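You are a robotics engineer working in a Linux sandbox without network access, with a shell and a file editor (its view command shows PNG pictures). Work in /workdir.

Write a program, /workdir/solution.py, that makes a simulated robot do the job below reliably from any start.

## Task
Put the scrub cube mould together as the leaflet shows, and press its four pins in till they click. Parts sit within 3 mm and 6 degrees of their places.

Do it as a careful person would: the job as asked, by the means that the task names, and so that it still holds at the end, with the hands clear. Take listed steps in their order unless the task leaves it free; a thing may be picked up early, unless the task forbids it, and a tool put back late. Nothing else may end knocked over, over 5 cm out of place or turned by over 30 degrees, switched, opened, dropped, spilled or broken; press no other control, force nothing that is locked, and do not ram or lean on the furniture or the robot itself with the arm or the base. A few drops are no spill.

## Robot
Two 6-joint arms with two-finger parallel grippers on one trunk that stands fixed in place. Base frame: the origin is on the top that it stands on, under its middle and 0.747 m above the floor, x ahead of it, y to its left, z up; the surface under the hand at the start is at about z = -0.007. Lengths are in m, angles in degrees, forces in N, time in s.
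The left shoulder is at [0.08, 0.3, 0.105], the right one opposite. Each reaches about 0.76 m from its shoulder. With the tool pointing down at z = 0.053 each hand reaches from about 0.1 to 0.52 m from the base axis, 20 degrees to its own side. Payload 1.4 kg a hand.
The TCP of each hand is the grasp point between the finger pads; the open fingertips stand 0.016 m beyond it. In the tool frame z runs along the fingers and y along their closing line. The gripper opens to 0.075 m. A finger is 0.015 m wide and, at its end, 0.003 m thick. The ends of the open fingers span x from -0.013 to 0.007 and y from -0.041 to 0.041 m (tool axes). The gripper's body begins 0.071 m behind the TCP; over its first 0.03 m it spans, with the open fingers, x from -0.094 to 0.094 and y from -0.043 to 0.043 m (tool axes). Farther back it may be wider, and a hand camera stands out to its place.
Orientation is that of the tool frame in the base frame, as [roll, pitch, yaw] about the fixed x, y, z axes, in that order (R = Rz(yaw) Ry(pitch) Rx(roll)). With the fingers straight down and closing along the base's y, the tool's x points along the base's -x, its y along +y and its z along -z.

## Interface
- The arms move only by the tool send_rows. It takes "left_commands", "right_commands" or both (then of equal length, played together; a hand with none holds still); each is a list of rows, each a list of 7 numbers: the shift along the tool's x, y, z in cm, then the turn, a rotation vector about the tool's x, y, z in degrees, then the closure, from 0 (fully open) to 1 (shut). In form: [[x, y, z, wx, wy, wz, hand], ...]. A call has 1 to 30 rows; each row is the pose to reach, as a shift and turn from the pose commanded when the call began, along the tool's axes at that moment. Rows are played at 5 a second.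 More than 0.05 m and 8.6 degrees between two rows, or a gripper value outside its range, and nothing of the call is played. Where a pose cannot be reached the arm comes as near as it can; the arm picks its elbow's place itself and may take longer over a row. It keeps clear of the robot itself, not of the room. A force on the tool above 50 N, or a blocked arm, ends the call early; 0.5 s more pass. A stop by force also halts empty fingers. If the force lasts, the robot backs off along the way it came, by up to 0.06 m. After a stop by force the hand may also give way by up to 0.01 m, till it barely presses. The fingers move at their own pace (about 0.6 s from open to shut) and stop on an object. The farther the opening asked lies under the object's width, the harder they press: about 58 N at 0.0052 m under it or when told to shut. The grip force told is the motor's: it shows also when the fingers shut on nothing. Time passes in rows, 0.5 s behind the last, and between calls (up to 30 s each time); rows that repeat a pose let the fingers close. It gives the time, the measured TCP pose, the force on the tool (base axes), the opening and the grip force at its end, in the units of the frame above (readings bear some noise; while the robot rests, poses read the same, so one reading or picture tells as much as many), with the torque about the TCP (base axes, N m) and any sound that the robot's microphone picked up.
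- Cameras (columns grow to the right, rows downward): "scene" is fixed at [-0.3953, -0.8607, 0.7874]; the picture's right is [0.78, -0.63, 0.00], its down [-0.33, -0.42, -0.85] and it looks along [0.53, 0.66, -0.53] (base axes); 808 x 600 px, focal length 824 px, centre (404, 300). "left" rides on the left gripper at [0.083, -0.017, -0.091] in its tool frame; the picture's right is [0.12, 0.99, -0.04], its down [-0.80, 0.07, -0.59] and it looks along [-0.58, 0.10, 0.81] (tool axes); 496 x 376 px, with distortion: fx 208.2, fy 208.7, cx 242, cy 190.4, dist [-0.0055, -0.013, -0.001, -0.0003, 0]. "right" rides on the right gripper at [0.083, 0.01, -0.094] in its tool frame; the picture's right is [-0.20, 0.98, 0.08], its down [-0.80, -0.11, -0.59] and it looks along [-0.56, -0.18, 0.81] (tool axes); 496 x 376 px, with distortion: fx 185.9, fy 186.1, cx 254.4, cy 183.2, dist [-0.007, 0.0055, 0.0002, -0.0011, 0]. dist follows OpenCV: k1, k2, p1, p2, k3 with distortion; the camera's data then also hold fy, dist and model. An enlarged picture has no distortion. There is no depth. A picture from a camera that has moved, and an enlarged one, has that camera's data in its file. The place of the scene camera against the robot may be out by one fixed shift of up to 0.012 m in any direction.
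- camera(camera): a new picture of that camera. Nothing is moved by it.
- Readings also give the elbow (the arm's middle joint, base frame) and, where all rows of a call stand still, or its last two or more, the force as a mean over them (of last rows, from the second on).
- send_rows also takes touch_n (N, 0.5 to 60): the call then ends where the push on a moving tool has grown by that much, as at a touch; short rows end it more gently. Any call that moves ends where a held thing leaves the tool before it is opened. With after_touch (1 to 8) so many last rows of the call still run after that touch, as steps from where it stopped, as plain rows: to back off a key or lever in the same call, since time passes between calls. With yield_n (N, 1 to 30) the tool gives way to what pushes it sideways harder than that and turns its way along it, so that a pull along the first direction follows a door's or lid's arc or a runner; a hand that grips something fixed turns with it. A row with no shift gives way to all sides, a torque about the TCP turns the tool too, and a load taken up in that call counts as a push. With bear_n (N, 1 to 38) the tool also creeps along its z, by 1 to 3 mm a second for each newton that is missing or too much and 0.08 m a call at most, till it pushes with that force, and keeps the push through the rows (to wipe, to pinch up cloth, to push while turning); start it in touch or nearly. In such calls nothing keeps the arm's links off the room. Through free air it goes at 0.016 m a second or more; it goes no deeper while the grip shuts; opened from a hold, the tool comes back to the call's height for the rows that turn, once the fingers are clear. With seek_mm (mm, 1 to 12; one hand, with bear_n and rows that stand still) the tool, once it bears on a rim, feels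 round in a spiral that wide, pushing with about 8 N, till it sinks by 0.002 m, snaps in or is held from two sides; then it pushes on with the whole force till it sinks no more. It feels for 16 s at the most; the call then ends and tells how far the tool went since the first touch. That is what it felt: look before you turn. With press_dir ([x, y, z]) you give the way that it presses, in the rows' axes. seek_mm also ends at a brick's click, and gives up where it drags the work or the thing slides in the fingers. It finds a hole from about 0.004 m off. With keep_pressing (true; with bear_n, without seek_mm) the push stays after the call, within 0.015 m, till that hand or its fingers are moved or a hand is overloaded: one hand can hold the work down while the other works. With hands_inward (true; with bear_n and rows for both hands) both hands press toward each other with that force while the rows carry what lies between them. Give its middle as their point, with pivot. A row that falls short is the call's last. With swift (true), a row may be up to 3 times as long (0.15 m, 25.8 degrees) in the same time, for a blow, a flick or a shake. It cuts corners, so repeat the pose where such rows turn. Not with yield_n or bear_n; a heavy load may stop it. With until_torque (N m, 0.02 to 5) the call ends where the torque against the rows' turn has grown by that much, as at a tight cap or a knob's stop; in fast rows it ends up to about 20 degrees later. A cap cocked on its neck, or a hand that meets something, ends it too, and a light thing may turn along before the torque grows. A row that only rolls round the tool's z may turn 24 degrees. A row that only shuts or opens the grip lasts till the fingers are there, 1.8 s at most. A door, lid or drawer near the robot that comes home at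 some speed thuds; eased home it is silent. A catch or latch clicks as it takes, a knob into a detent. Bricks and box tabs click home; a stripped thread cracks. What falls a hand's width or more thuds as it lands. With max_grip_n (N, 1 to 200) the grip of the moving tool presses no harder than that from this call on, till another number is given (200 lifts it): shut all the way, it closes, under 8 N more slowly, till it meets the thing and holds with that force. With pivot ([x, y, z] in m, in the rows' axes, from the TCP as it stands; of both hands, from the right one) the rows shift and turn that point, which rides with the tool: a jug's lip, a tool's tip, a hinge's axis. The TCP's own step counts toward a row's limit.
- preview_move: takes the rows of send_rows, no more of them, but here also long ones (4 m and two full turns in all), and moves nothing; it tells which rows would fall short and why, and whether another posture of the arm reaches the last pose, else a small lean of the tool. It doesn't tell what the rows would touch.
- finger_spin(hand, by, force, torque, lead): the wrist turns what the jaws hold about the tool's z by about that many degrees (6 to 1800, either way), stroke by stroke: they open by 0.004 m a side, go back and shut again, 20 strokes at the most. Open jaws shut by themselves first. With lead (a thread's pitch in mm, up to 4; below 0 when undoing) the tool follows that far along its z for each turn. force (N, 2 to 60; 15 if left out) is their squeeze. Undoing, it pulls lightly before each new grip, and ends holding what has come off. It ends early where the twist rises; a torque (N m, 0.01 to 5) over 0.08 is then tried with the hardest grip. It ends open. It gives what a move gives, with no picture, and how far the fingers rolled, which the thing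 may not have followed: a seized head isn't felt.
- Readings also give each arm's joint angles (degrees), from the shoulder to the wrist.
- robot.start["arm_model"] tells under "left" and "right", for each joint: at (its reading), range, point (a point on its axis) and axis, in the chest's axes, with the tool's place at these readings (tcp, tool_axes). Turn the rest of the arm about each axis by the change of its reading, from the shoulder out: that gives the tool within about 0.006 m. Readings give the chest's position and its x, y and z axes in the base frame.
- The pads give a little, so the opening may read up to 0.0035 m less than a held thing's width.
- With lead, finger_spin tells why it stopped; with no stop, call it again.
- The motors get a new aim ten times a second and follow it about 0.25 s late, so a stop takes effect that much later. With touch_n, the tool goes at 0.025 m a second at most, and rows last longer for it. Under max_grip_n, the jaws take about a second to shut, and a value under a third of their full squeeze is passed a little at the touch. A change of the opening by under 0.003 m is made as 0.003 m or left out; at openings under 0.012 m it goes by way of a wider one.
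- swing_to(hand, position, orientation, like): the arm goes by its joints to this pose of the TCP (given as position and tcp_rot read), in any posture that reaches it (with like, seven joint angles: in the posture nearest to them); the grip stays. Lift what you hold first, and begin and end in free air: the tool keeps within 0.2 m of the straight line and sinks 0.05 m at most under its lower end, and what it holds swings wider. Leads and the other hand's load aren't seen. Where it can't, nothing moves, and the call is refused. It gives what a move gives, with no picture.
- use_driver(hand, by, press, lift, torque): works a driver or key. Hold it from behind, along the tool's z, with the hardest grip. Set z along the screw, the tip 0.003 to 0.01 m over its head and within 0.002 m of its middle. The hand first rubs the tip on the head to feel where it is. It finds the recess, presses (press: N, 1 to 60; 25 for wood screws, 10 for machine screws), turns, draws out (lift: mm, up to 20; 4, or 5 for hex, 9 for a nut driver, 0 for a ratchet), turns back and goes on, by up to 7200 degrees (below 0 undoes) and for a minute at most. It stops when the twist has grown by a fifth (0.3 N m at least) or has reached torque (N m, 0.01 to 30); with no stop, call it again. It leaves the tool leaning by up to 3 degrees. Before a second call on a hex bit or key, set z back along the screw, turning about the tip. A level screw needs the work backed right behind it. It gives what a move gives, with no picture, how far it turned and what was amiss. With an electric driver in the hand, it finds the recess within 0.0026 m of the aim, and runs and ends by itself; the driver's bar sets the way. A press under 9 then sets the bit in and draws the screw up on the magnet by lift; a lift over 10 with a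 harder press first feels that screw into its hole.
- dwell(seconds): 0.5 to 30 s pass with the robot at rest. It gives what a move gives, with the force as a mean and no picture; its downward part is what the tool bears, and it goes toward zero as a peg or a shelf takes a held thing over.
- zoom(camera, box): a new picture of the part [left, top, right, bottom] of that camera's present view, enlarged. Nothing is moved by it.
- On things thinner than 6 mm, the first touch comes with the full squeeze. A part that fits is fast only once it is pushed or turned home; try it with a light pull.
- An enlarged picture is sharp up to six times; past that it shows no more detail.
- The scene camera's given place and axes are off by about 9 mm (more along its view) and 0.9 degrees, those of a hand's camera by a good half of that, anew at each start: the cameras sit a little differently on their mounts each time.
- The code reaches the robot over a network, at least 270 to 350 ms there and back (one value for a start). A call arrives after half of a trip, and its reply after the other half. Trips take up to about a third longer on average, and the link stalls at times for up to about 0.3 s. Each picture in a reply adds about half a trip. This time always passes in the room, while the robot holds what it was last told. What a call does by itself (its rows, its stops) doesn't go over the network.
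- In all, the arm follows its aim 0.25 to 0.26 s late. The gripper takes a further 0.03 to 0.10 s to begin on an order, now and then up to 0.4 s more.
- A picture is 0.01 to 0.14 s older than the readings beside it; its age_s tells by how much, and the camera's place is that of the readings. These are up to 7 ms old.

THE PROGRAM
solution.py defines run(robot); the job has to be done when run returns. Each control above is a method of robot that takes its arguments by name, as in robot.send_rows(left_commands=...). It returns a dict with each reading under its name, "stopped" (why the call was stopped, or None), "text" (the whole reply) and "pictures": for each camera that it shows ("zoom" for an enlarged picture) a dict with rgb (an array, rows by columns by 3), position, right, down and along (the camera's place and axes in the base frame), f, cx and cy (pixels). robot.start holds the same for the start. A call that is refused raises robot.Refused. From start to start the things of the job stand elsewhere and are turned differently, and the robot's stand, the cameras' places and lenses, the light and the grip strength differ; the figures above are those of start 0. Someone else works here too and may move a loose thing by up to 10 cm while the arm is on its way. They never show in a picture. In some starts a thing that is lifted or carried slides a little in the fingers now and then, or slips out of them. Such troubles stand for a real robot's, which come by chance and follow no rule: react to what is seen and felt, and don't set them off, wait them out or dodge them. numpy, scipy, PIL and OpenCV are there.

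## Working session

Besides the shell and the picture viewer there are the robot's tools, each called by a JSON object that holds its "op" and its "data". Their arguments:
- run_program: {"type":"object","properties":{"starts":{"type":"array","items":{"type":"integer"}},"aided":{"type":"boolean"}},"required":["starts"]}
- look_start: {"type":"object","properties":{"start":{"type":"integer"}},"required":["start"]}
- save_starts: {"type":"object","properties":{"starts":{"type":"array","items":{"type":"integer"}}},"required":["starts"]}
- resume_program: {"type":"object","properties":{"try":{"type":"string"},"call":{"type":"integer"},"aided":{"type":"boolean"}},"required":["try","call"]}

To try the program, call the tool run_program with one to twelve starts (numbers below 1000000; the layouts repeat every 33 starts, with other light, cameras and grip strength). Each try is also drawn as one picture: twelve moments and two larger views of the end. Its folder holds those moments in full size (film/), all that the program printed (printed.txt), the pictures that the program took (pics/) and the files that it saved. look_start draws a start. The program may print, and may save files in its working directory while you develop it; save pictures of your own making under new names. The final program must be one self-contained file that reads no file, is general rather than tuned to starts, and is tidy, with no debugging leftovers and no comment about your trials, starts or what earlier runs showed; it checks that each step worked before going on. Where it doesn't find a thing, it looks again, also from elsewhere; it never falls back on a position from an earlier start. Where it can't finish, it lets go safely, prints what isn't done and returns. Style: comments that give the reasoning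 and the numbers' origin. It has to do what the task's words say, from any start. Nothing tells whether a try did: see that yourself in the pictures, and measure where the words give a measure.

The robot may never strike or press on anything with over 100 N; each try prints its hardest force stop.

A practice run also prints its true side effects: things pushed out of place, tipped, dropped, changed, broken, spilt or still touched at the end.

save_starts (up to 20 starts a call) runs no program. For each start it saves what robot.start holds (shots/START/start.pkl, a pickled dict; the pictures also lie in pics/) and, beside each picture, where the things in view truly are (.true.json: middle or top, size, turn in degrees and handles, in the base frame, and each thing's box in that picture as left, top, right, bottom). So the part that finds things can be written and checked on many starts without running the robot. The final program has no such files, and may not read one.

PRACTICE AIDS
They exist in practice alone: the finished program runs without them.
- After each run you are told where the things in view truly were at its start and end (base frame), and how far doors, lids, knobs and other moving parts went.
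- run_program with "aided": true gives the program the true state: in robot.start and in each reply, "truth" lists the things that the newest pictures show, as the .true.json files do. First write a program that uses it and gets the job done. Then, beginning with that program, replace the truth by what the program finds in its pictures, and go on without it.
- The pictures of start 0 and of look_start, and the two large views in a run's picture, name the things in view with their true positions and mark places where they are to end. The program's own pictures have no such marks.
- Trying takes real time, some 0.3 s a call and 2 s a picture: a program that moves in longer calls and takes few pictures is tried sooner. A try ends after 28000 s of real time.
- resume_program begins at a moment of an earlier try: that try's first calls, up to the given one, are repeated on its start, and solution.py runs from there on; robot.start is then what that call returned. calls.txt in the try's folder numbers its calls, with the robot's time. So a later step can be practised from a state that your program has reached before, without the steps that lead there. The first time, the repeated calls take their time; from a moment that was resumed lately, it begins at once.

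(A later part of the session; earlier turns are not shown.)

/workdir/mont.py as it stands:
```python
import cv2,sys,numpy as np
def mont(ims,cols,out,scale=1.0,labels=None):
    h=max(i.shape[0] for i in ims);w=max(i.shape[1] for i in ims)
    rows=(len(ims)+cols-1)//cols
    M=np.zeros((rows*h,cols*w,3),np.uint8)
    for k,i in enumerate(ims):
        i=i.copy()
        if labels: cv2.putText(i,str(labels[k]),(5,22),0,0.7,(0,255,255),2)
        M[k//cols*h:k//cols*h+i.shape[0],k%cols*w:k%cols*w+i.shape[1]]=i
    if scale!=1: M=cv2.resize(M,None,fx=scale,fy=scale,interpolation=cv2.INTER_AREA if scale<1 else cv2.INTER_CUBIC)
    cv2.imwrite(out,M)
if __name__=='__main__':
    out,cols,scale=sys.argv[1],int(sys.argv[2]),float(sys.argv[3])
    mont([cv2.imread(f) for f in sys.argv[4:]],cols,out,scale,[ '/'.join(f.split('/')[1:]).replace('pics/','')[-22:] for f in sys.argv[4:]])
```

```bash
cd /workdir && cat src/f_*.py src/g_*.py
```

```text
# ---------------------------------------------------------------- finding things

def base_guesses(picture, shape, height):
    """Poses at which the picture shows something like the base: a white square with four dark grooves."""
    pitch = 4 * MM
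    white = picture.strength("white", 1.0)
    white = np.clip(white / np.percentile(white, 97), 0.5, 1)

    def respond(flat):
        flat, scores = np.nan_to_num(flat, nan=0.75), []
        for size in (0.9, 1.0, 1.1):
            x, y = np.abs(np.meshgrid(*[np.arange(-35, 36) * pitch / shape.unit / size] * 2))
            beyond = np.maximum(x - BASE_HALF[0], y - BASE_HALF[1])
            grooves = (x < GROOVE_HALF_LENGTH) & np.any([np.abs(y - middle) < 5 for middle, _ in GROOVES], 0)
            top, border = (beyond < 0) & ~grooves, (beyond > 0) & (beyond < 14)
            pattern = 2 * top / top.sum() - border / border.sum() - grooves / grooves.sum()
            scores.append(cv2.filter2D(flat, -1, pattern.astype(np.float32), borderType=cv2.BORDER_REPLICATE))
        return np.max(scores, 0)

    return [pose for _, pose in sweep(picture, white, height, pitch, np.arange(-180, 0, 4) * DEG, respond, 0.1, 3)]


def find_base(picture, shape, height):
    """The pose of the bare base, wherever the picture shows it, or None."""
    for guess in base_guesses(picture, shape, height):
        pose, share = fit([picture], [(shape, np.eye(4))], guess, (10, 10, 30, 4, 4, 4), 14)
        pose, share = fit([picture], [(shape, np.eye(4))], pose, (10, 10, 30, 4, 4, 4), 7)
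        if share > 0.82:
            return pose
    return None


def find_fingertips(arm, pictures):
    """Where the point between the open fingertips lies in the hand's camera."""
    # The fingers stay dark while what lies behind them changes from picture to picture.
    picture = copy.copy(pictures[0])
    picture.rgb, picture.maps = np.max([other.rgb for other in pictures], 0), {}
    picture.pose, picture.hidden = arm.told_mount, 0 * picture.hidden
    guesses = shift(z=np.array([0, -8, 8]) * MM)
    pose, share = best_fit([picture], fingertips_shape(arm.width), guesses, (6, 6, 6, 0.01, 0.01, 0.01), 10)
    dbg("tips", pose[:3, 3] / MM, share)
    return apply(inv(arm.told_mount) @ pose, (0, 0, FINGERTIP)) if share > 0.75 else None


def calibrate(arm, sightings, tips, base):
    """Fit the arm's joint and camera errors, the base's pose and the kit's scale to sightings of the base.

    A sighting is a read posture and the pose that a base of scale 1 has in the camera; base is a first guess.
    Gives the base, the scale and the worst miss in standard deviations.
    """
    postures, seen = (np.array(values) for values in zip(*sightings))
    postures = postures + [arm.sag(posture) for posture in postures]
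    # How far each may be out: the base's x, y, z and yaw, the scale, the joints' zeros, the camera's seat.
    spreads = np.r_[0.05, 0.05, 0.01, 10 * DEG, 0.05, [0.8 * DEG] * 3, [2.5 * DEG] * 3, [5 * MM] * 3, [0.35 * DEG] * 3]

    def misses(x):
        x = x * spreads
        cameras = arm.pose_at(postures + x[5:11]) @ arm.told_mount @ motion(x[11:])
        found = cameras @ frame(seen[:, :3, :3], seen[:, :3, 3] * (1 + x[4]))
        base_misses = twist(inv(nudged(base, np.r_[x[:3], 0, 0, x[3]])) @ found) / np.repeat([0.8 * MM, 0.2 * DEG], 3)
        tip_misses = (apply(arm.told_mount @ motion(x[11:]), tips) - (0, 0, FINGERTIP)) / (0.3 * MM)
        return np.r_[base_misses.ravel(), tip_misses]

    x = least_squares(lambda x: np.r_[misses(x), x], np.zeros(len(spreads)), loss="soft_l1", f_scale=2.0).x
    worst, x = np.abs(misses(x)).max(), x * spreads
    arm.joint_errors, arm.mount_error = x[5:11], motion(x[11:])
    return nudged(base, np.r_[x[:3], 0, 0, x[3]]), 1 + x[4], worst


def find_plates(picture, shape, floor, others, least=0.5):
    """The plates of this kind that stand on a floor at this height, as (how well they were seen, part)."""
    pitch, yaws = 1.25 * MM, np.arange(0, 180, 2) * DEG
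    aside, length = round((shape.thickness / 2 + 2.5 * MM) / pitch), round(2 * shape.half_length / pitch)

    def respond(flat):
        # The top edge catches the most light: it is a bar with more of the colour than both its sides, by much more
        # than the 10 levels of the table's grain. What is hidden counts a little for it.
        ridge = flat - np.maximum(np.roll(flat, aside, 0), np.roll(flat, -aside, 0))
        return cv2.blur(np.nan_to_num(np.clip((ridge - 10) / 20, -0.3, 1), nan=0.2), (length, 3))

    found = []
    for score, top in sweep(picture, picture.strength(shape.colour), floor + shape.height, pitch, yaws, respond, 0.42, 5):
        guess = top @ shift(z=-shape.height)
        if norm(top[:3, 3] - picture.pose[:3, 3]) < 0.43 and not any(same_place(guess, part.pose) for _, part in found):
            # Ears and hidden ends leave the bar's place along itself in doubt.
            pose, share = best_fit([picture], shape, guess @ shift(x=np.arange(-24, 25, 8) * MM), (8, 3, 1.5, 0.2, 0.2, 2), 5,
                                   [part for part in others if not same_place(guess, part.pose)])
            dbg("  plate", shape.name, pose[:3, 3] / MM, round(yaw_of(pose) / DEG, 1), "score %.2f share %.2f" % (score, share))
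            if share > least:
                found.append((score, Part(shape, pose)))
    return found


def same_place(pose, other):
    """Whether two plates at these poses would stand in each other."""
    return np.all(np.abs(apply(inv(pose), other[:3, 3])[:2]) < (0.11, 0.009))


def red_spots(picture):
    """The middles, in pixels, of the red patches that are large enough to be heads of pins."""
    rgb = cv2.GaussianBlur(picture.rgb, (0, 0), 1.0)
    red = (picture.strength("red", 1.0) > 15 + 0.4 * rgb[..., 0]) & (picture.hidden == 0)
    _, _, stats, middles = cv2.connectedComponentsWithStats(np.uint8(red))
    return middles[1:][stats[1:, cv2.CC_STAT_AREA] > (0.007 / 0.35 * picture.f) ** 2]


def crossing(pictures, spots):
    """The point nearest to the sight lines through these pixels, and the step from each line to it."""
    across = [np.eye(3) - np.outer(picture.ray(spot), picture.ray(spot)) for picture, spot in zip(pictures, spots)]
    point = np.linalg.solve(sum(across) + 1e-9 * np.eye(3), sum(a @ picture.pose[:3, 3] for a, picture in zip(across, pictures)))
    return point, np.array([a @ (point - picture.pose[:3, 3]) for a, picture in zip(across, pictures)])


def find_pin(pictures, shape, near, table, others):
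    """The pose of the pin nearest to this point in two pictures taken from different sides, or None."""
    crossings = [crossing(pictures, spots) for spots in itertools.product(*map(red_spots, pictures))]
    crossings = [(point, steps) for point, steps in crossings if norm(steps).max() < 6 * MM and 0 < point[Z] - table < 0.08]
    if not crossings:
        return None
    point, steps = min(crossings, key=lambda c: norm(c[0][:2] - near[:2]) + 3 * norm(c[1]).max())
    # The two camera places disagree by a millimetre or two, which is many pixels here.
    pictures = [copy.copy(picture) for picture in pictures]
    for picture, step in zip(pictures, steps):
        picture.pose = frame(origin=step) @ picture.pose
    tilt, yaw = np.c_[[0, 0], grid([45], np.arange(0, 360, 60)), grid([90], np.arange(0, 180, 30))] * DEG
    doubts = (2, 2, 2, 25, 25, 0.01)
    pose, share = best_fit(pictures, shape, frame(origin=point) @ turn(Z, yaw) @ turn(Y, tilt), doubts, 5, others)
    ends = [pose, pose @ turn(Y, math.pi)]
    evidence = [sum(shaft_contrast(picture, shape, end) for picture in pictures) for end in ends]
    if abs(pose[Z, Z]) > 0.75:
        # A steep pin stands on its tip if its head is high enough for that.
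        evidence = [end[Z, Z] * (pose[Z, 3] - table - 0.026) for end in ends]
    pose, share = best_fit(pictures, shape, [ends[np.argmax(evidence)]], doubts, 2, others)
    dbg("  pin", pose[:3, 3] / MM, pose[:3, Z], "share %.2f" % share, np.array(evidence), norm(steps) / MM)
    return unspun(pose) if share > 0.5 else None


def unspun(pose):
    """A pin's pose, turned about the pin's axis till its y is level."""
    x, y, z = pose[:3, Z]
    return frame(origin=pose[:3, 3]) @ turn(Z, math.atan2(y, x)) @ turn(Y, math.atan2(math.hypot(x, y), z))


def shaft_contrast(picture, shape, pose):
    """How clearly a grey rod stands out from both its sides where this pin's shaft should be."""
    line = apply(pose, np.outer(np.linspace(-21, -32, 8), (0, 0, shape.unit)))
    aside = unit(np.cross(pose[:3, Z], line[0] - picture.pose[:3, 3])) * shape.unit
    steps = np.add.outer((0, SHAFT_RADIUS + 1.5, -SHAFT_RADIUS - 1.5), np.arange(-2, 3))
    uv = picture.project(line + steps[..., None, None] * aside)
    middle, *sides = sample(cv2.GaussianBlur(picture.rgb, (0, 0), 1.2), uv)
    grey = np.ptp(middle, axis=-1) < 0.35 * middle.max(-1)
    # Blue is the colour in which the shaft outshines both the wood and its own shadow on the tray.
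    contrast = np.min([middle[..., 2] - side[..., 2] for side in sides], 0) / (middle[..., 2] + 10)
    return np.mean(np.maximum(contrast, 0) * grey * picture.shows(uv).all(0), -1).max()


# ---------------------------------------------------------------- the bench

PARKED = np.array([-75, -20, 100, 70, 90, 0]) * DEG  # either arm, swung out to its own side with the hand raised
TALLEST = 0.075  # nothing of the kit stands higher above the table


def facing(pose, like):
    """Of the two poses that look the same for a part with two like ends, the one nearer to another."""
    return pose if pose[:3, X] @ like[:3, X] > 0 else pose @ turn(Z, math.pi)


class Bench:
    """The two arms, and what their cameras have told of the things on the table."""

    def __init__(self, robot):
        self.arms = [Arm(robot, "left"), Arm(robot, "right")]
        self.table, self.base, self.unit, self.shapes = 0.0, None, MM, {}
        self.built = []  # the mould so far, in the base's frame
        self.loose = []  # the parts seen elsewhere, in the robot's frame
        self.tray = []

    def mould(self):
        return [Part(shape, self.base @ pose) for shape, pose in self.built]

    def others(self, without=None):
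        return [part for part in self.mould() + self.loose if part is not without]

    def loose_parts(self, name):
        return [part for part in self.loose if part.shape.name == name]

    def forget(self, part):
        self.loose = [other for other in self.loose if other is not part]

    def boxes(self, arm, without=None, high=False):
        """All that the arm has to keep clear of; with high, it stays above whatever may stand on the table."""
        boxes = [*FIXTURES, (self.arms[arm is self.arms[0]].shoulder, (-0.055, -0.055, -0.2), (0.055, 0.055, 0.06)),
                 *[(each.shoulder, (-0.045, -0.11, -0.2), (0.045, 0.11, -0.083)) for each in self.arms],
                 (shift(), (-1, -1, -1), (1, 1, self.table + TALLEST * high))]
        return boxes if high else boxes + hulls_of(self.others(without) + self.tray)

    def travel(self, arm, posture, high=False, opening=None):
        """Bring one arm to a posture, the other out of its way first."""
        if opening is not None:
            arm.opening = opening
        other = self.arms[arm is self.arms[0]]
        if np.abs(other.joints - PARKED).max() > 10 * DEG:
            other.follow(route(other, PARKED, self.boxes(other) + self.boxes(other, high=True)))
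        arm.follow(route(arm, posture, self.boxes(arm) + self.boxes(arm, high=high)[-1:]))

    def view(self, arm, target, distances, merit=lambda postures, sights: -sights[:, Z]):
        """Go to look at the target, as steeply as may be unless another merit is given."""
        postures, sights = viewpoints(arm, target, distances, self.boxes(arm, high=True))
        self.travel(arm, postures[np.argmax(merit(postures, sights) - 0.01 * norm(postures - arm.joints))], high=True)

    def calibrate(self, arm, hint):
        """Look at the bare base from seven sides, to learn how this arm errs. Gives the base's pose and scale."""
        shape, targets = base_shape(1.0), itertools.cycle([hint, (0.29, 0.1, 0), (0.29, -0.1, 0), (0.29, 0.3, 0)])
        base, pictures, sightings, visited = None, [], [], []

        def novelty(postures, sights):
            return norm((postures[:, None] - visited) * (1, 1, 1, 1, 1, 0.5)).min(1) - 3 * sights[:, Z]

        for _ in range(20):
            try:
                if base is None:
                    self.view(arm, next(targets), [0.32])
                else:
                    self.view(arm, base[:3, 3], (0.24, 0.28, 0.32), novelty)
            except Setback:
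                base = None
                continue
            picture = arm.look()
            pictures.append(picture)
            visited.append(arm.joints)
            base = find_base(picture, shape, BASE_HEIGHT * MM)
            if base is None:
                dbg("no base")
                continue
            base = facing(base, turn(Z, -90 * DEG))
            sightings.append((arm.joints_for(arm.reading), inv(picture.pose) @ base))
            tips = find_fingertips(arm, pictures) if len(sightings) >= 7 else None
            if tips is None:
                continue
            fitted, scale, worst = calibrate(arm, sightings, tips, shift(*base[:2, 3], 0.014) @ turn(Z, yaw_of(base)))
            dbg("calib", arm.hand, fitted[:3, 3] / MM, round(yaw_of(fitted) / DEG, 1), "scale %.4f worst %.1f" % (scale, worst), arm.joint_errors / DEG)
            keep("calib", hand=arm.hand, base=fitted, scale=scale, je=arm.joint_errors, me=arm.mount_error, sightings=sightings, tips=tips)
            if worst < 7:
                # The base is white, which tells this camera's colour cast.
                spots = picture.project(apply(base, grid(np.linspace(-0.09, 0.09, 10), (-0.04, 0, 0.04), [0]).T))
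                arm.gains, arm.calibrated = 215 / np.median(sample(picture.rgb, spots[picture.shows(spots)]), 0), True
                return fitted, scale
            # The sightings disagree, so the base has been moved between them.
            sightings = sightings[3:]
        raise Setback(f"the {arm.hand} camera doesn't find the base")

    def set_up(self):
        left, right = self.arms
        by_right, right_scale = self.calibrate(right, (0.29, 0.05, 0))
        by_left, left_scale = self.calibrate(left, by_right[:3, 3])
        # Each arm's foot stands some millimetres from where it is said to; both are to tell of one frame.
        self.base = by_left
        if norm(gap(by_left, by_right)[:3]) < 0.035:
            self.base = nudged(by_left, gap(by_left, by_right) / 2)
            left.restand(self.base @ inv(by_left))
            right.restand(self.base @ inv(by_right))
        scale = (left_scale + right_scale) / 2
        self.unit, self.table = scale * MM, self.base[Z, 3] - BASE_HEIGHT * scale * MM
        self.shapes = {"pin": pin_shape(scale), **{name: plate_shape(name, scale) for name in PLATES}}
        self.built = [Part(base_shape(scale), np.eye(4))]

    def outlooks(self, side):
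        """Yield pictures of the table from one place after another, beginning on this side of the base (1 is left)."""
        x, y = self.base[:2, 3]
        for dx, dy in [(0, 0.27), (-0.05, 0.33), (0.05, 0.22), (-0.08, 0.22), (0, 0.42), (0, 0), (0, -0.27), (-0.05, -0.38)]:
            arm = self.arms[int(y + side * dy < 0)]
            try:
                self.view(arm, (x + dx, y + side * dy, self.table), (0.3, 0.33))
            except Setback:
                continue
            yield arm.look()

    def survey(self, wanted):
        """Look for standing plates until as many of each kind are known as wanted says."""
        found = []
        self.loose = [part for part in self.loose if part.shape.name not in wanted]
        for picture in self.outlooks(1 if PLATES[next(iter(wanted))][4] else -1):
            for name in wanted:
                found += find_plates(picture, self.shapes[name], self.table + TRAY[2] * self.unit, self.others())
            parts = []
            for _, part in sorted(found, key=lambda sighting: -sighting[0]):
                on_base = np.all(np.abs(apply(inv(self.base), part.pose[:3, 3])[:2]) < np.array(BASE_HALF) * self.unit)
                if not on_base and not any(same_place(other.pose, part.pose) for other in parts):
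                    parts.append(part)
            if all(sum(part.shape.name == name for part in parts) >= count for name, count in wanted.items()):
                break
        self.loose += parts

    def place_tray(self):
        """The long plates stand in the slots of their tray, which tells where its rim and rack are."""
        poses = [facing(part.pose, turn(Z, -90 * DEG)) for part in self.loose if PLATES[part.shape.name][4]]
        poses.sort(key=lambda pose: pose[X, 3])
        if len(poses) == len(TRAY_SLOTS):
            middles = [apply(pose, (0, -slot * self.unit, 0)) for pose, slot in zip(poses, TRAY_SLOTS)]
            pose = shift(*np.median(middles, 0)[:2], self.table) @ turn(Z, np.median([yaw_of(pose) for pose in poses]))
            self.tray = [Part(tray_shape(self.unit / MM), pose)]
            # Till the pins have been looked for, the rack is taken to be full.
            racked = pose @ frame(origin=grid(RACK_HOLES, [RACK[0]], [RACK[3] + HEAD_HALF]).T * self.unit)
            self.loose = [part for part in self.loose if part.shape.name != "pin"] + [Part(self.shapes["pin"], pin) for pin in racked]

    def find_mould(self):
        """Look where the mould is now."""
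        x, y = self.base[:2, 3]
        for dx, dy in [(0, 0), (0, 0.08), (0, -0.08), (-0.06, 0), (0.06, 0)]:
            arm = min(self.arms, key=lambda arm: abs(arm.shoulder[Y, 3] - y - dy) + 0.3 * (arm.held is not None))
            try:
                self.view(arm, (x + dx, y + dy, self.table), (0.3, 0.33))
            except Setback:
                continue
            picture = arm.look()
            guesses = [self.base, *(facing(pose, self.base) for pose in base_guesses(picture, self.built[0].shape, self.base[Z, 3]))]
            for shape, seat in self.built[1:][-1:]:
                plates = find_plates(picture, shape, (self.base @ seat)[Z, 3], [], 0)
                guesses += [facing(plate.pose, self.base @ seat) @ inv(seat) for _, plate in plates]
            fits = [fit([picture], self.built, guess, (8, 8, 3, 0.5, 0.5, 3), 8) for guess in guesses]
            pose, share = max(fits, key=lambda result: result[1])
            dbg("find mould", gap(self.base, pose) / np.repeat([MM, DEG], 3), np.array([f[1] for f in fits]))
            if share > 0.65:
                self.base = pose
                return
        raise Setback("the mould can't be found")

    def examine_pin(self, near):
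        """Look closely from two sides at what seems to be a pin; gives it, or None."""
        arm, pictures = self.arms[int(near[Y] < 0)], []

        def apart(postures, sights):
            first = unit(near - pictures[0].pose[:3, 3])
            return np.minimum(np.arccos(np.clip(sights @ first, -1, 1)), 40 * DEG) - sights[:, Z]

        for merit in ((), (apart,)):
            self.view(arm, near, (0.2, 0.24, 0.28), *merit)
            pictures.append(arm.look(near + grid(*[(-0.03, 0.03)] * 3).T))
        pose = find_pin(pictures, self.shapes["pin"], near, self.table, [part for part in self.others() if part.shape.name != "pin"])
        return None if pose is None else Part(self.shapes["pin"], pose)

    def survey_pins(self, count):
        """Look for pins until this many loose ones are known."""
        self.loose = [part for part in self.loose if part.shape.name != "pin"]
        for picture in self.outlooks(1):
            for spot in red_spots(picture):
                eye, ray = picture.pose[:3, 3], picture.ray(spot)
                near = eye + ray * (self.table + 0.025 - eye[Z]) / min(ray[Z], -0.01)
                known = np.reshape([part.pose[:3, 3] for part in self.others() if part.shape.name == "pin"], (-1, 3))
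                if np.all(norm(np.cross(known - eye, ray)) > 0.014) and np.all((near[:2] > TABLE[0]) & (near[:2] < TABLE[1])):
                    try:
                        pin = self.examine_pin(near)
                    except Setback as setback:
                        dbg("examine", near, setback)
                        continue
                    if pin is not None and np.all(norm(known - pin.pose[:3, 3]) > 0.014):
                        self.loose.append(pin)
            if len(self.loose_parts("pin")) >= count:
                return
```

```bash
cd /workdir && cat src/h_*.py src/i_*.py src/j_*.py src/z_log.py
```

```text
# ---------------------------------------------------------------- choosing grips

LIFT = 0.05  # the straight way up from a grip or a seat: it takes a plate's foot above the others' tops
GAPE = 0.011  # by how much the open fingers are wider than the part
PINCH = shift(-1.5 * MM, 0, -10.5 * MM)  # a pin lies this near the fingers' ends, which keeps them off the table


class Grips(NamedTuple):
    poses: np.ndarray  # of the tool, in the part's frame
    merits: np.ndarray
    width: float


class Move(NamedTuple):
    merit: float
    arm: Arm
    part: Part
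    grip: np.ndarray
    width: float
    goal: np.ndarray


def likenesses(shape):
    """The turns about its z after which a part looks as before."""
    return turn(Z, np.arange(0, 360, 15 if shape.name == "pin" else 180) * DEG)


def grips_for(shape):
    """The grips with which a part can be set in: the best are in its middle and from straight above."""
    if shape.name == "pin":
        along, lean = grid((0, 5 * shape.unit), np.r_[-70:-44:4, -40:41:10, 46:71:4] * DEG)
        poses = shift(z=along) @ pointing_down(0, lean) @ PINCH
    else:
        # Cross parts are held between the long plates, where the tapering fingers can't go as deep.
        depth = 0.023 if PLATES[shape.name][4] else 0.016
        along, lean = grid(np.arange(-60, 61, 4) * shape.unit, np.arange(-40, 41, 10) * DEG)
        poses = shift(along, 0, shape.height - depth) @ pointing_down(0, lean) @ shift(z=-FINGERTIP)
    return Grips(poses, -np.abs(along) / 0.02 - np.abs(lean) / (20 * DEG), shape.thickness)


def side_grips(shape):
    """The grips that only carry a lying pin: across its head, or by its ends where it lies against something."""
    along, side, lean = grid((0, -8 * shape.unit, 8 * shape.unit), (-90 * DEG, 90 * DEG), np.arange(-30, 31, 10) * DEG)
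    across = Grips(shift(z=along) @ pointing_down(0, side + lean) @ PINCH, -np.abs(along) / 0.01 - np.abs(lean) / (20 * DEG),
                   shape.thickness)
    top, tip = HEAD_HALF * shape.unit, PIN_TIP * shape.unit
    ends = shift(z=(top + tip) / 2) @ turn(X, np.array([-90, 90]) * DEG) @ PINCH
    return [across, Grips(ends, np.full(2, -4.0), top - tip)]


def ease(arm, poses, opening, boxes):
    """For each tool pose, how comfortably the open hand comes straight down to it: 0 at best, -inf if it can't."""
    low, high = arm.joints_for(poses), arm.joints_for(shift(z=LIFT) @ poses)
    slack, room = np.minimum(arm.slack(low), arm.slack(high)), np.full(poses.shape[:-2], FAR)
    askew = np.abs(poses[..., Z, Y])
    good = (slack > SLACK) & (askew < math.sin(20 * DEG)) & (poses[..., Z, Z] < -0.3)
    for joints in (low, high):
        room[good] = np.minimum(room[good], clearance(arm, joints[good], opening, boxes))
        good &= room > 0.5 * MM
    # An arm that is nearly stretched follows its commands badly.
    stretch = np.minimum(high[..., 2] / DEG - 50, 0) / 8
    return np.where(good, np.minimum(room / MM - 5, 0) + np.minimum(slack / DEG - 8, 0) / 3 + stretch - 5 * askew, -np.inf)


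def easiest(arm, shape, poses, grips, boxes):
    """For each grip, the best ease with a part at one of these poses or their likenesses, and that pose."""
    poses = (np.array(poses)[:, None] @ likenesses(shape)).reshape(-1, 4, 4)
    eases = ease(arm, poses[:, None] @ grips.poses, grips.width + GAPE, boxes)
    return eases.max(0), poses[eases.argmax(0)]


# ---------------------------------------------------------------- handling

HOVER = 0.004  # the gap at which a hand or its load is steered over the place where it is to go down
# Where a part is tried in turn when it doesn't go in: mm along the pads and across them. The camera tells least of
# a pin's tip along the pads and of a plate's foot across them.
PIN_TRIES = [(0, 0), (0, 0), (2.5, 0), (-2.5, 0), (5, 0), (-5, 0)]
PLATE_TRIES = [(0, 0), (0, 0), (0, 1), (0, -1), (1.5, 0), (-1.5, 0)]


def steer(arm, measure, tolerance, points=((0, 0, FINGERTIP),), rounds=5):
    """Bring the tool to the goal that measure gives each time anew, till these points of it are near enough."""
    for _ in range(rounds):
        goal = measure()
        misses = apply(arm.pose, points) - apply(goal, points)
        dbg("   steer", misses.ravel() / MM)
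        if norm(misses[:, :2]).max() < tolerance and np.abs(misses[:, Z]).max() < 2.5 * MM:
            return
        (arm.slide if norm(misses).max() > 0.007 else arm.nudge)(goal)
        tolerance *= 1.15


class Hands(Bench):
    def refit(self, arm, part, reach):
        """The pose of a loose part as the hand's camera now sees it."""
        pin = part.shape.name == "pin"
        picture = arm.look(apply(part.pose, 1.3 * part.shape.points) if pin else None)
        attitude = frame(part.pose[:3, :3])
        place, share = fit([picture], [Part(part.shape, attitude)], frame(origin=part.pose[:3, 3]),
                           (4, 4, 2, 2, 2, 6) if pin else (4, 4, 2, 0.2, 0.2, 2), reach, self.others(part))
        dbg("refit", gap(part.pose, place @ attitude) / np.repeat([MM, DEG], 3), "%.2f" % share)
        if share < 0.5:
            raise Setback(f"the {part.shape.name} isn't where it was")
        return place @ attitude

    def pick(self, move):
        arm, part, shape = move.arm, move.part, move.part.shape
        tool = part.pose @ move.grip
        over = shift(z=apply(part.pose, shape.points)[:, Z].max() - apply(tool, (0, 0, FINGERTIP))[Z] + 2 * HOVER)
        self.travel(arm, arm.joints_for(shift(z=LIFT) @ tool), opening=move.width + GAPE)
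        part.pose[:] = self.refit(arm, part, 7)
        arm.slide(over @ part.pose @ move.grip)
        part.pose[:] = self.refit(arm, part, 2)
        tool = part.pose @ move.grip
        steer(arm, lambda: over @ tool, 1.2 * MM)
        arm.sink(arm.pose[Z, 3] - tool[Z, 3])
        if norm(gap(arm.pose, tool)[:3]) > 7 * MM:
            raise Setback(f"the fingers have met something beside the {shape.name}")
        steer(arm, lambda: tool, 1.5 * MM, rounds=2)
        arm.set_opening(0.0)
        dbg("gripped", arm.width / MM, gap(tool, arm.pose) / np.repeat([MM, DEG], 3))
        if abs(arm.width + MM - move.width) > 1.5 * MM + 0.05 * move.width:
            arm.set_opening(move.width + GAPE)
            raise Setback(f"the fingers haven't closed on the {shape.name} as they should")
        self.forget(part)
        arm.held, arm.hold = shape, inv(move.grip)
        arm.slide(shift(z=LIFT) @ tool, 0.008)

    def let_go(self, arm):
        arm.slide(arm.pose)
        arm.set_opening(min(arm.width + GAPE, FULL_OPENING))
        arm.held = None
        self.withdraw(arm)

    def withdraw(self, arm):
        """Raise the hand as far as it goes straight up, by LIFT at most."""
        poses = shift(z=np.linspace(0, LIFT, 11)) @ arm.pose
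        arm.slide(poses[max(0, np.cumprod(arm.slack(arm.joints_for(poses)) > 0).sum() - 1)], 0.008)

    def see_held(self, arm, picture, reach):
        """The pose in the tool of the held part, which may have slid and turned in the plane of the pads."""
        shape = arm.held
        if arm.width < shape.thickness / 2:
            raise Setback(f"the {shape.name} has slipped out of the fingers")
        if shape.name == "pin":
            picture = arm.look(apply(arm.pose @ arm.hold, 1.3 * shape.points))
        slips, best = sorted(grid((0, -6, 6), (0, -6, 6, 12), (0, -8, 8, -16, 16)).T, key=norm), (None, 0)
        for x, z, angle in slips:
            guess = arm.pose @ shift(x * MM, 0, z * MM) @ turn(Y, angle * DEG)
            best = max(best, fit([picture], [Part(shape, arm.hold)], guess, (3, 0.3, 3, 0.2, 4, 0.3), reach, self.mould()),
                       key=lambda result: result[1])
            if best[1] > 0.68:
                break
        slip = twist(inv(arm.pose) @ best[0]) if best[1] > 0.45 else None
        dbg("held", None if slip is None else slip / np.repeat([MM, DEG], 3), "%.2f" % best[1])
        if slip is None:
            raise Setback(f"the {shape.name} can't be made out between the fingers")
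        seen, arm.hold = motion(slip) @ arm.hold, motion(slip * (1, 0, 1, 0, 1, 0)) @ arm.hold
        return seen

    def see_mould(self, picture, reach, load=()):
        base, share = fit([picture], self.built, self.base, (4, 4, 3, 0.5, 0.5, 1.5), reach, load)
        dbg("mould", twist(inv(self.base) @ base) / np.repeat([MM, DEG], 3), "%.2f" % share)
        if share < 0.55:
            raise Setback("the mould isn't where it was")
        self.base = base

    def place(self, arm, seat):
        """Set the held part into this seat of the mould."""
        shape = arm.held
        if shape.name == "pin":
            ends, depth = np.array([(0, 0, PIN_TIP * self.unit)]), (-HEAD_HALF - PIN_TIP - PIN_PROUD) * self.unit
        else:
            ends = np.array([(-shape.half_length, 0, 0), (shape.half_length, 0, 0)])
            depth = (GROOVE_DEPTH if PLATES[shape.name][4] else PLATES[shape.name][3]) * self.unit

        def seated(reach=2):
            """The tool's pose with the part in its seat. Both are seen from one place, so the camera's errors drop out."""
            picture = arm.look()
            hold = self.see_held(arm, picture, reach)
            self.see_mould(picture, reach, [Part(shape, arm.pose @ hold)])
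            return self.base @ seat @ inv(hold)

        self.travel(arm, arm.joints_for(shift(z=LIFT) @ self.base @ seat @ inv(arm.hold)))
        goal = seated(6)
        across = unit(goal[:3, Y] * (1, 1, 0))
        for along, aside in PIN_TRIES if shape.name == "pin" else PLATE_TRIES:
            over = frame(origin=MM * (along * np.cross(across, (0, 0, 1)) + aside * across) + (0, 0, depth + HOVER))
            arm.slide(shift(z=2 * MM) @ over @ goal)
            steer(arm, lambda: over @ seated(), 0.75 * MM, apply(arm.hold, ends))
            arm.sink(depth + HOVER + 0.005)
            goal = seated(3)
            heights = (apply(arm.pose @ arm.hold, ends) - apply(goal @ arm.hold, ends))[:, Z]
            dbg("   at", (apply(inv(goal @ arm.hold) @ arm.pose @ arm.hold, ends) - ends).ravel() / MM, arm.force)
            if heights.max() < 4 * MM:
                self.built.append(Part(shape, seat))
                self.let_go(arm)
                arm.look()
                return
            arm.slide(shift(z=depth + HOVER - heights.min()) @ arm.pose)
        raise Setback(f"the {shape.name} doesn't go in")

    def lay_down(self, arm, pose):
        """Lay the held pin on the tray."""
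        goal = pose @ inv(arm.hold)
        self.travel(arm, arm.joints_for(shift(z=LIFT) @ goal))
        goal = pose @ inv(self.see_held(arm, None, 6))
        arm.slide(shift(z=2 * HOVER) @ goal)
        arm.sink(arm.pose[Z, 3] - goal[Z, 3] + 0.005)
        dbg("laid", gap(goal, arm.pose)[:3] / MM, arm.force)
        self.loose.append(Part(arm.held, unspun(pose)))
        self.let_go(arm)

    def press(self, pin):
        """Push a pin that stands in its hole home with the shut fingertips."""
        top = shift(z=HEAD_HALF * self.unit + HOVER) @ pointing_down(0) @ shift(PINCH[X, 3], 0, -FINGERTIP)
        touch = Grips(top[None], np.zeros(1), -GAPE)
        (best,), (pose,), arm = max(((*easiest(arm, pin.shape, [self.base @ pin.pose], touch, self.boxes(arm)), arm) for arm in self.arms),
                                    key=lambda choice: choice[0][0] - norm(choice[1][0, :3, 3] - choice[2].shoulder[:3, 3]))
        if best == -np.inf:
            raise Setback("no hand reaches the pin's top")
        tool = inv(self.base) @ pose @ top
        self.travel(arm, arm.joints_for(shift(z=LIFT) @ self.base @ tool), opening=0.0)

        def measure(reach=2):
            self.see_mould(arm.look(), reach)
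            return shift(z=HOVER) @ self.base @ tool

        arm.slide(measure(6))
        steer(arm, measure, 1.0 * MM)
        arm.look(apply(self.base @ pin.pose, 1.3 * pin.shape.points))
        arm.sink(2 * HOVER)
        joints, clicked = arm.joints_for(arm.command), False
        for force in range(3, 46, 3):
            arm.push(joints, (force - 1.5, force))
            clicked = "click" in arm.reply["text"]
            dbg("push", force, gap(self.base @ tool, arm.pose) / np.repeat([MM, DEG], 3), arm.force, [l for l in arm.reply["text"].split("\n") if not l.startswith(("left", "right", "chest", "time"))])
            if clicked:
                break
        arm.push(joints, np.linspace(force, 0, 6))
        arm.slide(shift(z=HOVER) @ self.base @ tool)
        measure()
        arm.look(apply(self.base @ pin.pose, 1.3 * pin.shape.points))
        self.withdraw(arm)
        pin.pose[Z, 3] -= PIN_PROUD * self.unit
        self.clicked.append(pin)
        if not clicked:
            raise Setback("the pin hasn't clicked")


# ---------------------------------------------------------------- the job

class Job(Hands):
    def __init__(self, robot):
        super().__init__(robot)
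        self.clicked = []  # the pins that are home
        self.known = set()  # the kinds of parts that have been looked for since the last setback

    def open_seats(self, name):
        """Where the leaflet has parts of this kind that are still missing, in the base's frame."""
        if name == "pin":
            seats = shift(*(grid((-1, 1), (-1, 1)).T * HOLE * self.unit).T, (EAR[2] + HEAD_HALF + PIN_PROUD) * self.unit)
        elif PLATES[name][4]:
            seats = [shift(0, y * self.unit, -GROOVE_DEPTH * self.unit) for y, width in GROOVES if 0 < width - PLATES[name][2] < 2]
        else:
            seats = [shift(x=x * self.unit) @ turn(Z, 90 * DEG) for x, width in UP_NOTCHES if 0 < width - PLATES[name][2] < 2]
        taken = [part.pose for part in self.built if part.shape.name == name]
        return [seat for seat in seats if all(norm(seat[:2, 3] - pose[:2, 3]) > 0.01 for pose in taken)]

    def moves(self, parts, goals, grips):
        """For each goal, the best way to bring one of the parts there with one of these grips."""
        shape, moves = parts[0].shape, [[] for _ in goals]
        for arm in self.arms:
            picks = [easiest(arm, shape, [part.pose], grips, self.boxes(arm, part)) for part in parts]
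            for goal, choices in zip(goals, moves):
                put, ends = easiest(arm, shape, [goal], grips, self.boxes(arm, parts[0] if len(parts) == 1 else None))
                for part, (take, starts) in zip(parts, picks):
                    k = np.argmax(grips.merits + take + put)
                    spin = inv(part.pose) @ starts[k]
                    choices.append(Move((grips.merits + take + put)[k], arm, part, spin @ grips.poses[k], grips.width, ends[k] @ inv(spin)))
        return [max(choices, key=lambda move: move.merit) for choices in moves]

    def better_lie(self, pins, seats):
        """The best move of a lying pin to a place on the tray from which it can be stood in one of the seats."""
        arm, shape = self.arms[0], pins[0].shape
        grips = grips_for(shape)
        merits = grips.merits + easiest(arm, shape, seats, grips, self.boxes(arm))[0]
        steep = np.isfinite(merits) & (grips.poses[:, Z, Z] > -0.72)
        grips = Grips(grips.poses[steep], merits[steep], grips.width)
        x, y, yaw = grid((-80, 0, 80), (-45, -18, 24, 67), np.arange(0, 360, 15) * DEG)
        lies = self.tray[0].pose @ shift(x * self.unit, y * self.unit, TRAY[2] * self.unit + shape.thickness / 2) @ turn(Z, yaw) @ turn(Y, 90 * DEG)
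        moves = []
        for pin in pins:
            boxes = self.boxes(arm, pin)
            tools = lies[:, None, None] @ turn(Z, np.array([[0], [math.pi]])) @ grips.poses
            then = (ease(arm, tools, grips.width + GAPE, boxes) + grips.merits).max((1, 2), initial=-np.inf)
            axis = apply(lies, np.outer(np.linspace(PIN_TIP, 16, 6), (0, 0, self.unit)))
            for pose, low, high in boxes:
                if apply(pose, high)[Z] > self.table + 0.012:
                    local = apply(inv(pose), axis)
                    then[norm(local - np.clip(local, low, high)).min(1) < 0.016] = -np.inf
            best = np.argsort(-then)[:6]
            for carry in side_grips(shape):
                moves += [move._replace(merit=move.merit + merit) for move, merit in zip(self.moves([pin], lies[best], carry), then[best])]
        return max(moves, key=lambda move: move.merit)

    def add(self, name):
        """Bring one more part of this kind to the mould, or a step nearer to it."""
        seats = [self.base @ seat for seat in self.open_seats(name)]
        for arm in self.arms:
            if arm.held is not None:
                (best,), (goal,) = easiest(arm, arm.held, seats, Grips(inv(arm.hold)[None], np.zeros(1), arm.width), self.boxes(arm))
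                if best == -np.inf:
                    raise Setback(f"the {name} can't be set in as it is held")
                self.place(arm, inv(self.base) @ goal)
                return
        if name not in self.known or not self.loose_parts(name):
            self.take_stock(name)
        parts = self.loose_parts(name)
        if not parts:
            raise Setback(f"no {name} is to be seen")
        # The seat that is hardest to serve gets the first choice of the parts.
        moves = [move for move in self.moves(parts, seats, grips_for(self.shapes[name])) if move.merit > -np.inf]
        if moves:
            move = min(moves, key=lambda move: move.merit)
            dbg("MOVE", name, move.arm.hand, "%.1f" % move.merit, move.part.pose[:3, 3] / MM, "lean", round(math.acos(-move.grip[Z, Z]) / DEG), (inv(self.base) @ move.goal)[:3, 3] / MM)
            seat = inv(self.base) @ move.goal
            self.pick(move)
            self.place(move.arm, seat)
            return
        move = self.better_lie(parts, seats) if name == "pin" else None
        if move is None or move.merit == -np.inf:
            raise Setback(f"no arm can carry a {name} to its place")
        dbg("RELAY", move.arm.hand, "%.1f" % move.merit, move.part.pose[:3, 3] / MM, move.width / MM, move.goal[:3, 3] / MM, move.goal[:3, Z])
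        self.pick(move)
        self.lay_down(move.arm, move.goal)

    def take_stock(self, name):
        """Look for the missing parts of this kind and of the kind that shares its tray."""
        if name == "pin":
            self.survey_pins(len(self.open_seats(name)))
            self.known.add(name)
            return
        kinds = [kind for kind in PLATES if PLATES[kind][4] == PLATES[name][4]]
        self.survey({kind: len(self.open_seats(kind)) for kind in kinds})
        self.place_tray()
        self.known.update(kinds)

    def recover(self):
        """After a setback: raise the hands, see what they hold, and trust no place before it has been seen again."""
        self.known = set()
        for arm in self.arms:
            arm.set_opening(arm.opening)
            if arm.held is not None and arm.width < arm.held.thickness / 2:
                arm.held = None
            if arm.pose[Z, 3] < self.table + TALLEST + FINGERTIP:
                self.withdraw(arm)
        self.find_mould()

    def next_step(self):
        """What the leaflet has next, as a function and its argument; None when the mould is finished."""
        for part in self.built:
            if part.shape.name == "pin" and not any(part is pin for pin in self.clicked):
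                return self.press, part
        return next(((self.add, name) for name in [*PLATES, "pin"] if self.open_seats(name)), None)

    def work(self):
        self.set_up()
        setbacks = 0
        while step := self.next_step():
            try:
                if setbacks:
                    self.recover()
                save_state(self)
                step[0](step[1])
                setbacks = 0
            except Setback as setback:
                dbg("SETBACK", setback)
                setbacks += 1
                if setbacks > 2:
                    raise


def run(robot):
    job = Job(robot)
    try:
        job.work()
        job.find_mould()
        print("done")
    except Setback as setback:
        print("not done:", setback)


import pickle as _pickle, time as _time
class _Logged:
    def __init__(self, robot):
        self._r = robot; self.start = robot.start; self.Refused = robot.Refused
        self.log = [('start', {}, self._strip(robot.start))]
        self.notes = []
    def _strip(self, r):
        o = dict(r)
        o['pictures'] = {k: {a: (b if a != 'rgb' else cv2.imencode('.jpg', b[:, :, ::-1], [cv2.IMWRITE_JPEG_QUALITY, 93, cv2.IMWRITE_JPEG_SAMPLING_FACTOR, cv2.IMWRITE_JPEG_SAMPLING_FACTOR_444])[1].tobytes()) for a, b in v.items()} for k, v in r.get('pictures', {}).items()}
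        return o
    def __getattr__(self, name):
        f = getattr(self._r, name)
        def g(**kw):
            try:
                r = f(**kw)
            except Exception as e:
                self.log.append((name, kw, {'refused': str(e)})); raise
            self.log.append((name, kw, self._strip(r)))
            return r
        return g
_run = run
_L = None
def dbg(*a):
    print('[%d]' % (len(_L.log) - 1), *a)
def dbg_index():
    return len(_L.log) - 1
def keep(name, **kw):
    import copy
    _L.notes.append((len(_L.log) - 1, name, copy.deepcopy(kw)))
def run(robot):
    global _L
    np.set_printoptions(precision=2, suppress=True, linewidth=200)
    L = _L = _Logged(robot); t0 = _time.time(); c0 = _time.process_time()
    try:
        _run(L)
    except BaseException:
        import traceback; print('CRASH', traceback.format_exc())
    finally:
        _pickle.dump((L.log, L.notes), open('log.pkl', 'wb'))
        print('wall %.0f cpu %.0f calls %d' % (_time.time() - t0, _time.process_time() - c0, len(L.log)))
        print(' ' * 3000)
def save_state(job):
    keep("state", job={k: ([(p.shape.name, p.pose) for p in v] if k in ("built", "loose", "tray", "clicked") else v) for k, v in job.__dict__.items() if k not in ("arms", "shapes")},
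         arms=[{k: (v.name if k == "held" and v else v) for k, v in a.__dict__.items() if k not in ("robot", "lens", "reply")} for a in job.arms])
```

```bash
cd /workdir && cat dev.py show.py mkresume.py exp/k11.py exp/e8.py; ls exp runs
```

```text
import sys,json,pickle,glob,cv2,numpy as np
sys.path.insert(0,'src')
from mont import mont
np.set_printoptions(precision=4,suppress=True,linewidth=200)
def loadpic(path):
    d=json.load(open(path+'.json')); d={k:(np.array(v) if isinstance(v,list) else v) for k,v in d.items()}
    d['rgb']=cv2.imread(path+'.png')[:,:,::-1].copy(); return d
def rundir(n):
    return glob.glob('runs/%03d_*'%int(n))[0] if str(n).isdigit() else n
def loadlog(n):
    return pickle.load(open(rundir(n)+'/log.pkl','rb'))
def dec(p):
    p=dict(p); p['rgb']=cv2.imdecode(np.frombuffer(p['rgb'],np.uint8),1)[:,:,::-1].copy(); return p
def getpic(log,i):
    return dec(list(log[i][2]['pictures'].values())[0])
def loadsrc(*names):
    import types
    m=types.ModuleType('sol'); m.dbg=lambda *a:print(*a); m.notes=[]; m.keep=lambda n,**k:m.notes.append((0,n,k)); m.dbg_index=lambda:0
    for f in names or sorted(glob.glob('src/[a-y]_*.py')):
        exec(compile(open(f).read(),f,'exec'),m.__dict__)
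    return m
def drawol(im,o,k=1):
    for uv,f in zip(o.uv,getattr(o,'found',np.ones(len(o.uv),bool))):
        cv2.circle(im,tuple(np.int32(((uv+0.5)*k-0.5)*16)),10,(0,255,0) if f else (0,0,255),-1,cv2.LINE_AA,4)
def bgr(p,k=1):
    return cv2.resize(np.clip(p.rgb,0,255).astype(np.uint8)[:,:,::-1],None,fx=k,fy=k,interpolation=cv2.INTER_CUBIC)
class Replay:
    """a fake robot that hands out logged pictures"""
    def __init__(s,log):
        s.log=log; s.start=dict(log[0][2]); s.start['pictures']={k:dec(v) for k,v in s.start['pictures'].items()}
    def zoom(s,**k): return {'pictures':{'zoom':getpic(s.log,s.i)}}
    def look(s,arm,i):
        j=i
        while 'left_position' not in s.log[j][2]: j-=1
        arm.read(s.log[j][2]); s.i=i; p=arm.look(); p.index=i; return p
def truth(log,name,upto=None):
    for l in log[:upto][::-1] if upto else log:
        t=[t for t in l[2].get('truth',[]) if t['name']==name]
        if t: return t
def drawfit(im,note,k=1,index=None):
    for i,uv,found in note['uv']:
        if index is None or i==index:
            for p,f in zip(uv,found): cv2.circle(im,tuple(np.int32(((p+0.5)*k-0.5)*16)),10,(0,255,0) if f else (0,0,255),-1,cv2.LINE_AA,4)
def pics(S,log,notes):
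    """index -> Picture as the program had it"""
    out={}
    for i,n,k in notes:
        if n=='pic':
            p=S.Picture(getpic(log,i),k['gains']); p.pose=k['pose']; p.index=i; p.note=k
            if 'hidden' in k: p.hidden=np.unpackbits(k['hidden'])[:p.hidden.size].reshape(p.hidden.shape)
            else:
              for piece in S.gripper_pieces(k['width']): p.hide(S.apply(S.inv(k['mount']),piece),0.0015)
            out[i]=p
    return out
def alltruth(log):
    T={}
    for l in log:
        for t in l[2].get('truth',[]): T[t['name'],tuple(t['centre'])]=t
    return list(T.values())
"""show.py run i j k ... : logged pictures with the last fits drawn"""
import sys
from dev import *
S=loadsrc(); a=sys.argv[1:]; k=1.0; cols=3; raw=False
while a[0].startswith('-'):
    o=a.pop(0)
    if o=='-k': k=float(a.pop(0))
    if o=='-c': cols=int(a.pop(0))
    if o=='-r': raw=True
log,notes=loadlog('runs/'+a[0]); ims=[]
for i in map(int,a[1:]):
    im=cv2.resize(getpic(log,i)['rgb'][:,:,::-1].copy(),None,fx=k,fy=k,interpolation=cv2.INTER_CUBIC)
    fs=[n for j,m,n in notes if m=='fit' and any(u[0]==i for u in n['uv'])]
    for n in ([] if raw else fs[-2:] if len(fs)<=3 else fs[-1:]): drawfit(im,n,k,i)
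    cv2.putText(im,str(i),(5,18),0,.6,(0,255,255),2); ims.append(im)
mont(ims,min(cols,len(ims)),'v/show.png',1)
"""usage: mkresume.py rundir call -> prints python that defines restore(robot)"""
import sys,pickle,base64
from dev import *
log,notes=loadlog(sys.argv[1]); call=int(sys.argv[2])
st=[k for i,n,k in notes if n=='state' and i==call][-1]
start=st.get('start') or {k:v for k,v in log[0][2].items() if k!='truth'}
start=dict(start); start['pictures']={k:{a:b for a,b in v.items() if a!='rgb'} for k,v in start['pictures'].items()}
print('''

def restore(robot):
    import base64, pickle, types
    start, st = pickle.loads(base64.b64decode(%r))
    for v in start['pictures'].values(): v['rgb'] = np.zeros((376, 496, 3), np.uint8)
    job = Job(types.SimpleNamespace(start=start))
    sc = st['job']['unit'] / MM
    job.shapes = {"pin": pin_shape(sc), **{n: plate_shape(n, sc) for n in PLATES}}
    sh = dict(job.shapes, base=base_shape(sc), tray=tray_shape(sc))
    for k, v in st['job'].items(): setattr(job, k, [Part(sh[n], p) for n, p in v] if k in ("built", "loose", "tray") else v)
    for a, d in zip(job.arms, st['arms']):
        a.__dict__.update(d); a.robot = robot; a.held = sh.get(a.held)
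    return job
''' % base64.b64encode(pickle.dumps((start,st))))
import sys; sys.path.insert(0,'.')
from dev import *
import types
S=loadsrc(); np.set_printoptions(precision=2)
log,notes=loadlog('runs/012_start12'); P=pics(S,log,notes)
exec(open('exp/res.py').read(),S.__dict__)
rb=types.SimpleNamespace(); job=S.restore(rb); arm=job.arms[1]; arm.read(log[41][2])
rb.zoom=lambda **k:{'pictures':{'zoom':getpic(log,43)}}
arm.held=job.shapes['pin']; arm.hold=S.inv(S.pointing_down(0,-20*S.DEG)@S.PINCH)
for r in (6,2,2): job.see_held(arm,None,r)
im=bgr(P[43],2); drawfit(im,S.notes[-1][2],2); cv2.imwrite('v/show.png',im[120:640,300:700])


def run(robot):
    job = restore(robot)
    job.survey_pins(4)
    save_state(job)
    for _ in range(8):
        if not job.open_seats("pin"): break
        n = len(job.built)
        job.add("pin")
        save_state(job)
        if len(job.built) > n:
            try: job.press(job.built[-1])
            except Setback as e: dbg("SETBACK", e)
exp:
Tc4.npy
a_old.py
arm0.py
b_old.py
c1.pkl
c1.py
c2.py
c2b.py
c3.pkl
c3.py
c4.py
c5.py
c6.py
c_old.py
e1.py
e2.py
e3.py
e4.py
e5.py
e6.py
e7.py
e8.py
e9.py
f1.py
f2.py
f3.py
fake.py
g1.py
g2.py
g3.py
g4.py
h_old.py
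k1.py
k10.py
k11.py
k2.py
k3.py
k4.py
k5.py
k6.py
k7.py
k8.py
k9.py
p1.py
p2.py
r1.py
res.py

runs:
002_start1
004_start4
005_start4
006_start0
006_start12
006_start19
007_start12
008_start4
009_start0
009_start12
009_start19
009_start3
009_start5
009_start8
010_start12
010_start18
010_start27
010_start5
011_start12
011_start5
012_start12
013_start12
013_start20
```

View /workdir/start0/pics/000_scene.png

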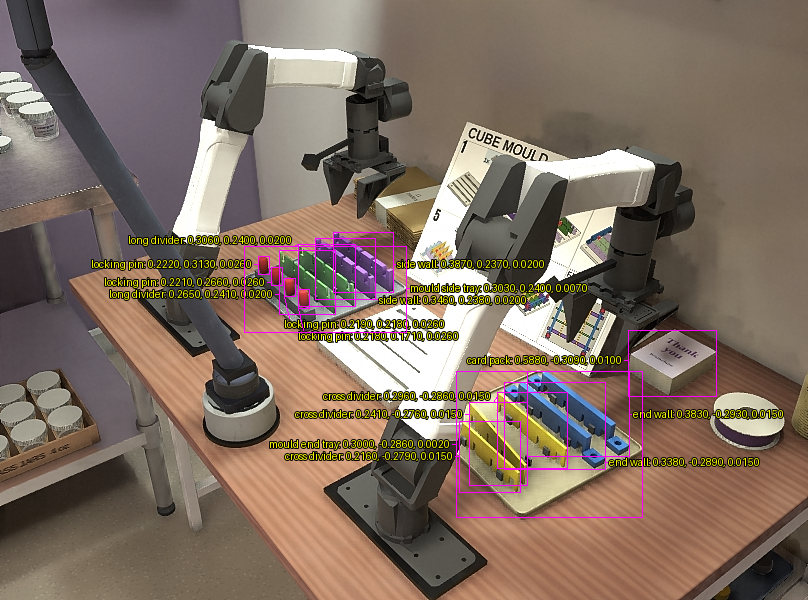

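```bash
cd /workdir && python3 exp/k11.py && cat tab.py && cat runs/012_start12/printed.txt | head -60
```

```text
held [ -1.48  -0.14  -0.78   0.24 -16.37  -0.12] 0.52
held [-3.05 -0.01 -4.83 -0.14 18.67  0.05] 0.83
held [-0.21 -0.03  0.21 -0.13  0.17  0.12] 0.84
import json,sys,pickle
def things(s):
    T={}
    for c in ['scene','left','right']:
        for t in json.load(open(f'shots/{s}/pics/000_{c}.true.json'))['things']:
            T[(t['name'],tuple(t.get('centre',t.get('top',[]))))]=t
    return [T[k] for k in sorted(T)]
if __name__=='__main__':
  for s in map(int,sys.argv[1:]):
    d=pickle.load(open(f'shots/{s}/start.pkl','rb'))
    print('---',s,d['pictures']['scene']['position'],d['pictures']['scene']['f'])
    for t in things(s):
        print('  ',t['name'],t['centre'],t['size'],t['yaw'],t['tilt'],t['foot_top_z'],{k:v for k,v in t.items() if k not in('name','centre','size','yaw','tilt','foot_top_z','box')} or '')
[9]   pin [223.75 160.14  37.96] [-0.01  0.01  1.  ] share 0.95 [ 0.02 -0.02] [0.26 0.26]
[14]   pin [228.62 211.95  47.46] [0.05 0.04 1.  ] share 0.76 [ 0.03 -0.03] [0.34 0.34]
[18]   pin [281.12 371.1    3.68] [-0.41  0.89 -0.22] share 0.83 [0.24 0.06] [0.05 0.05]
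[23]   pin [184.17 320.12   5.69] [0.17 0.98 0.1 ] share 0.66 [0.94 0.01] [3.21 3.21]
[23] MOVE pin right -1.0 [223.75 160.14  37.96] lean 20 [83.82 88.85 32.16]
[29] refit [4.72 3.15 0.04 1.45 1.05 2.99] 0.99
[32] refit [ 1.67 -0.61  0.04  0.33  0.45 -1.95] 0.98
[32]    steer [-3.33  1.03  2.98]
[34] refit [ 0.11 -0.21  0.02  0.18  0.08  0.54] 0.98
[34]    steer [1.91 0.64 0.87]
[36] refit [ 0.02  0.33  0.04  0.1   0.16 -0.48] 0.98
[36]    steer [-0.58 -1.01 -1.63]
[38] gripped 17.0 [-0.49 -2.73 -4.93 -0.8   0.03  0.48]
[43] held [ -4.97  -0.16   4.93   0.03 -16.32  -0.01] 0.38
CRASH Traceback (most recent call last):
  File "solution.py", line 1460, in run
    _run(L)
    ~~~~^^^
  File "solution.py", line 1419, in run
    job.add("pin")
    ~~~~~~~^^^^^^^
  File "solution.py", line 1387, in add
    self.place(move.arm, seat)
    ~~~~~~~~~~^^^^^^^^^^^^^^^^
  File "solution.py", line 1269, in place
    self.sight(arm, 6)
    ~~~~~~~~~~^^^^^^^^
  File "solution.py", line 1237, in sight
    raise Setback(f"the {arm.held.name} has slipped")
<run_path>.Setback: the pin has slipped

wall 120 cpu 5 calls 44
                                                                                                                                                                                                                                                                                                                                                                                                                                                                                                                                                                                                                                                                                                                                                                                                                                                                                                                                                                                                                                                                                                                                                                                                                                                                                                                                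                                                                                                                                                                                                                                                                                                                                                                                                                                                                                                                                                                                                                                                                                                                                                                                                                                                                                                                                                                                                                                                                                                                                                                                                                                                                                                                                                                                                                                                                                                                                                                                                                                                                                                                                                                                        
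```

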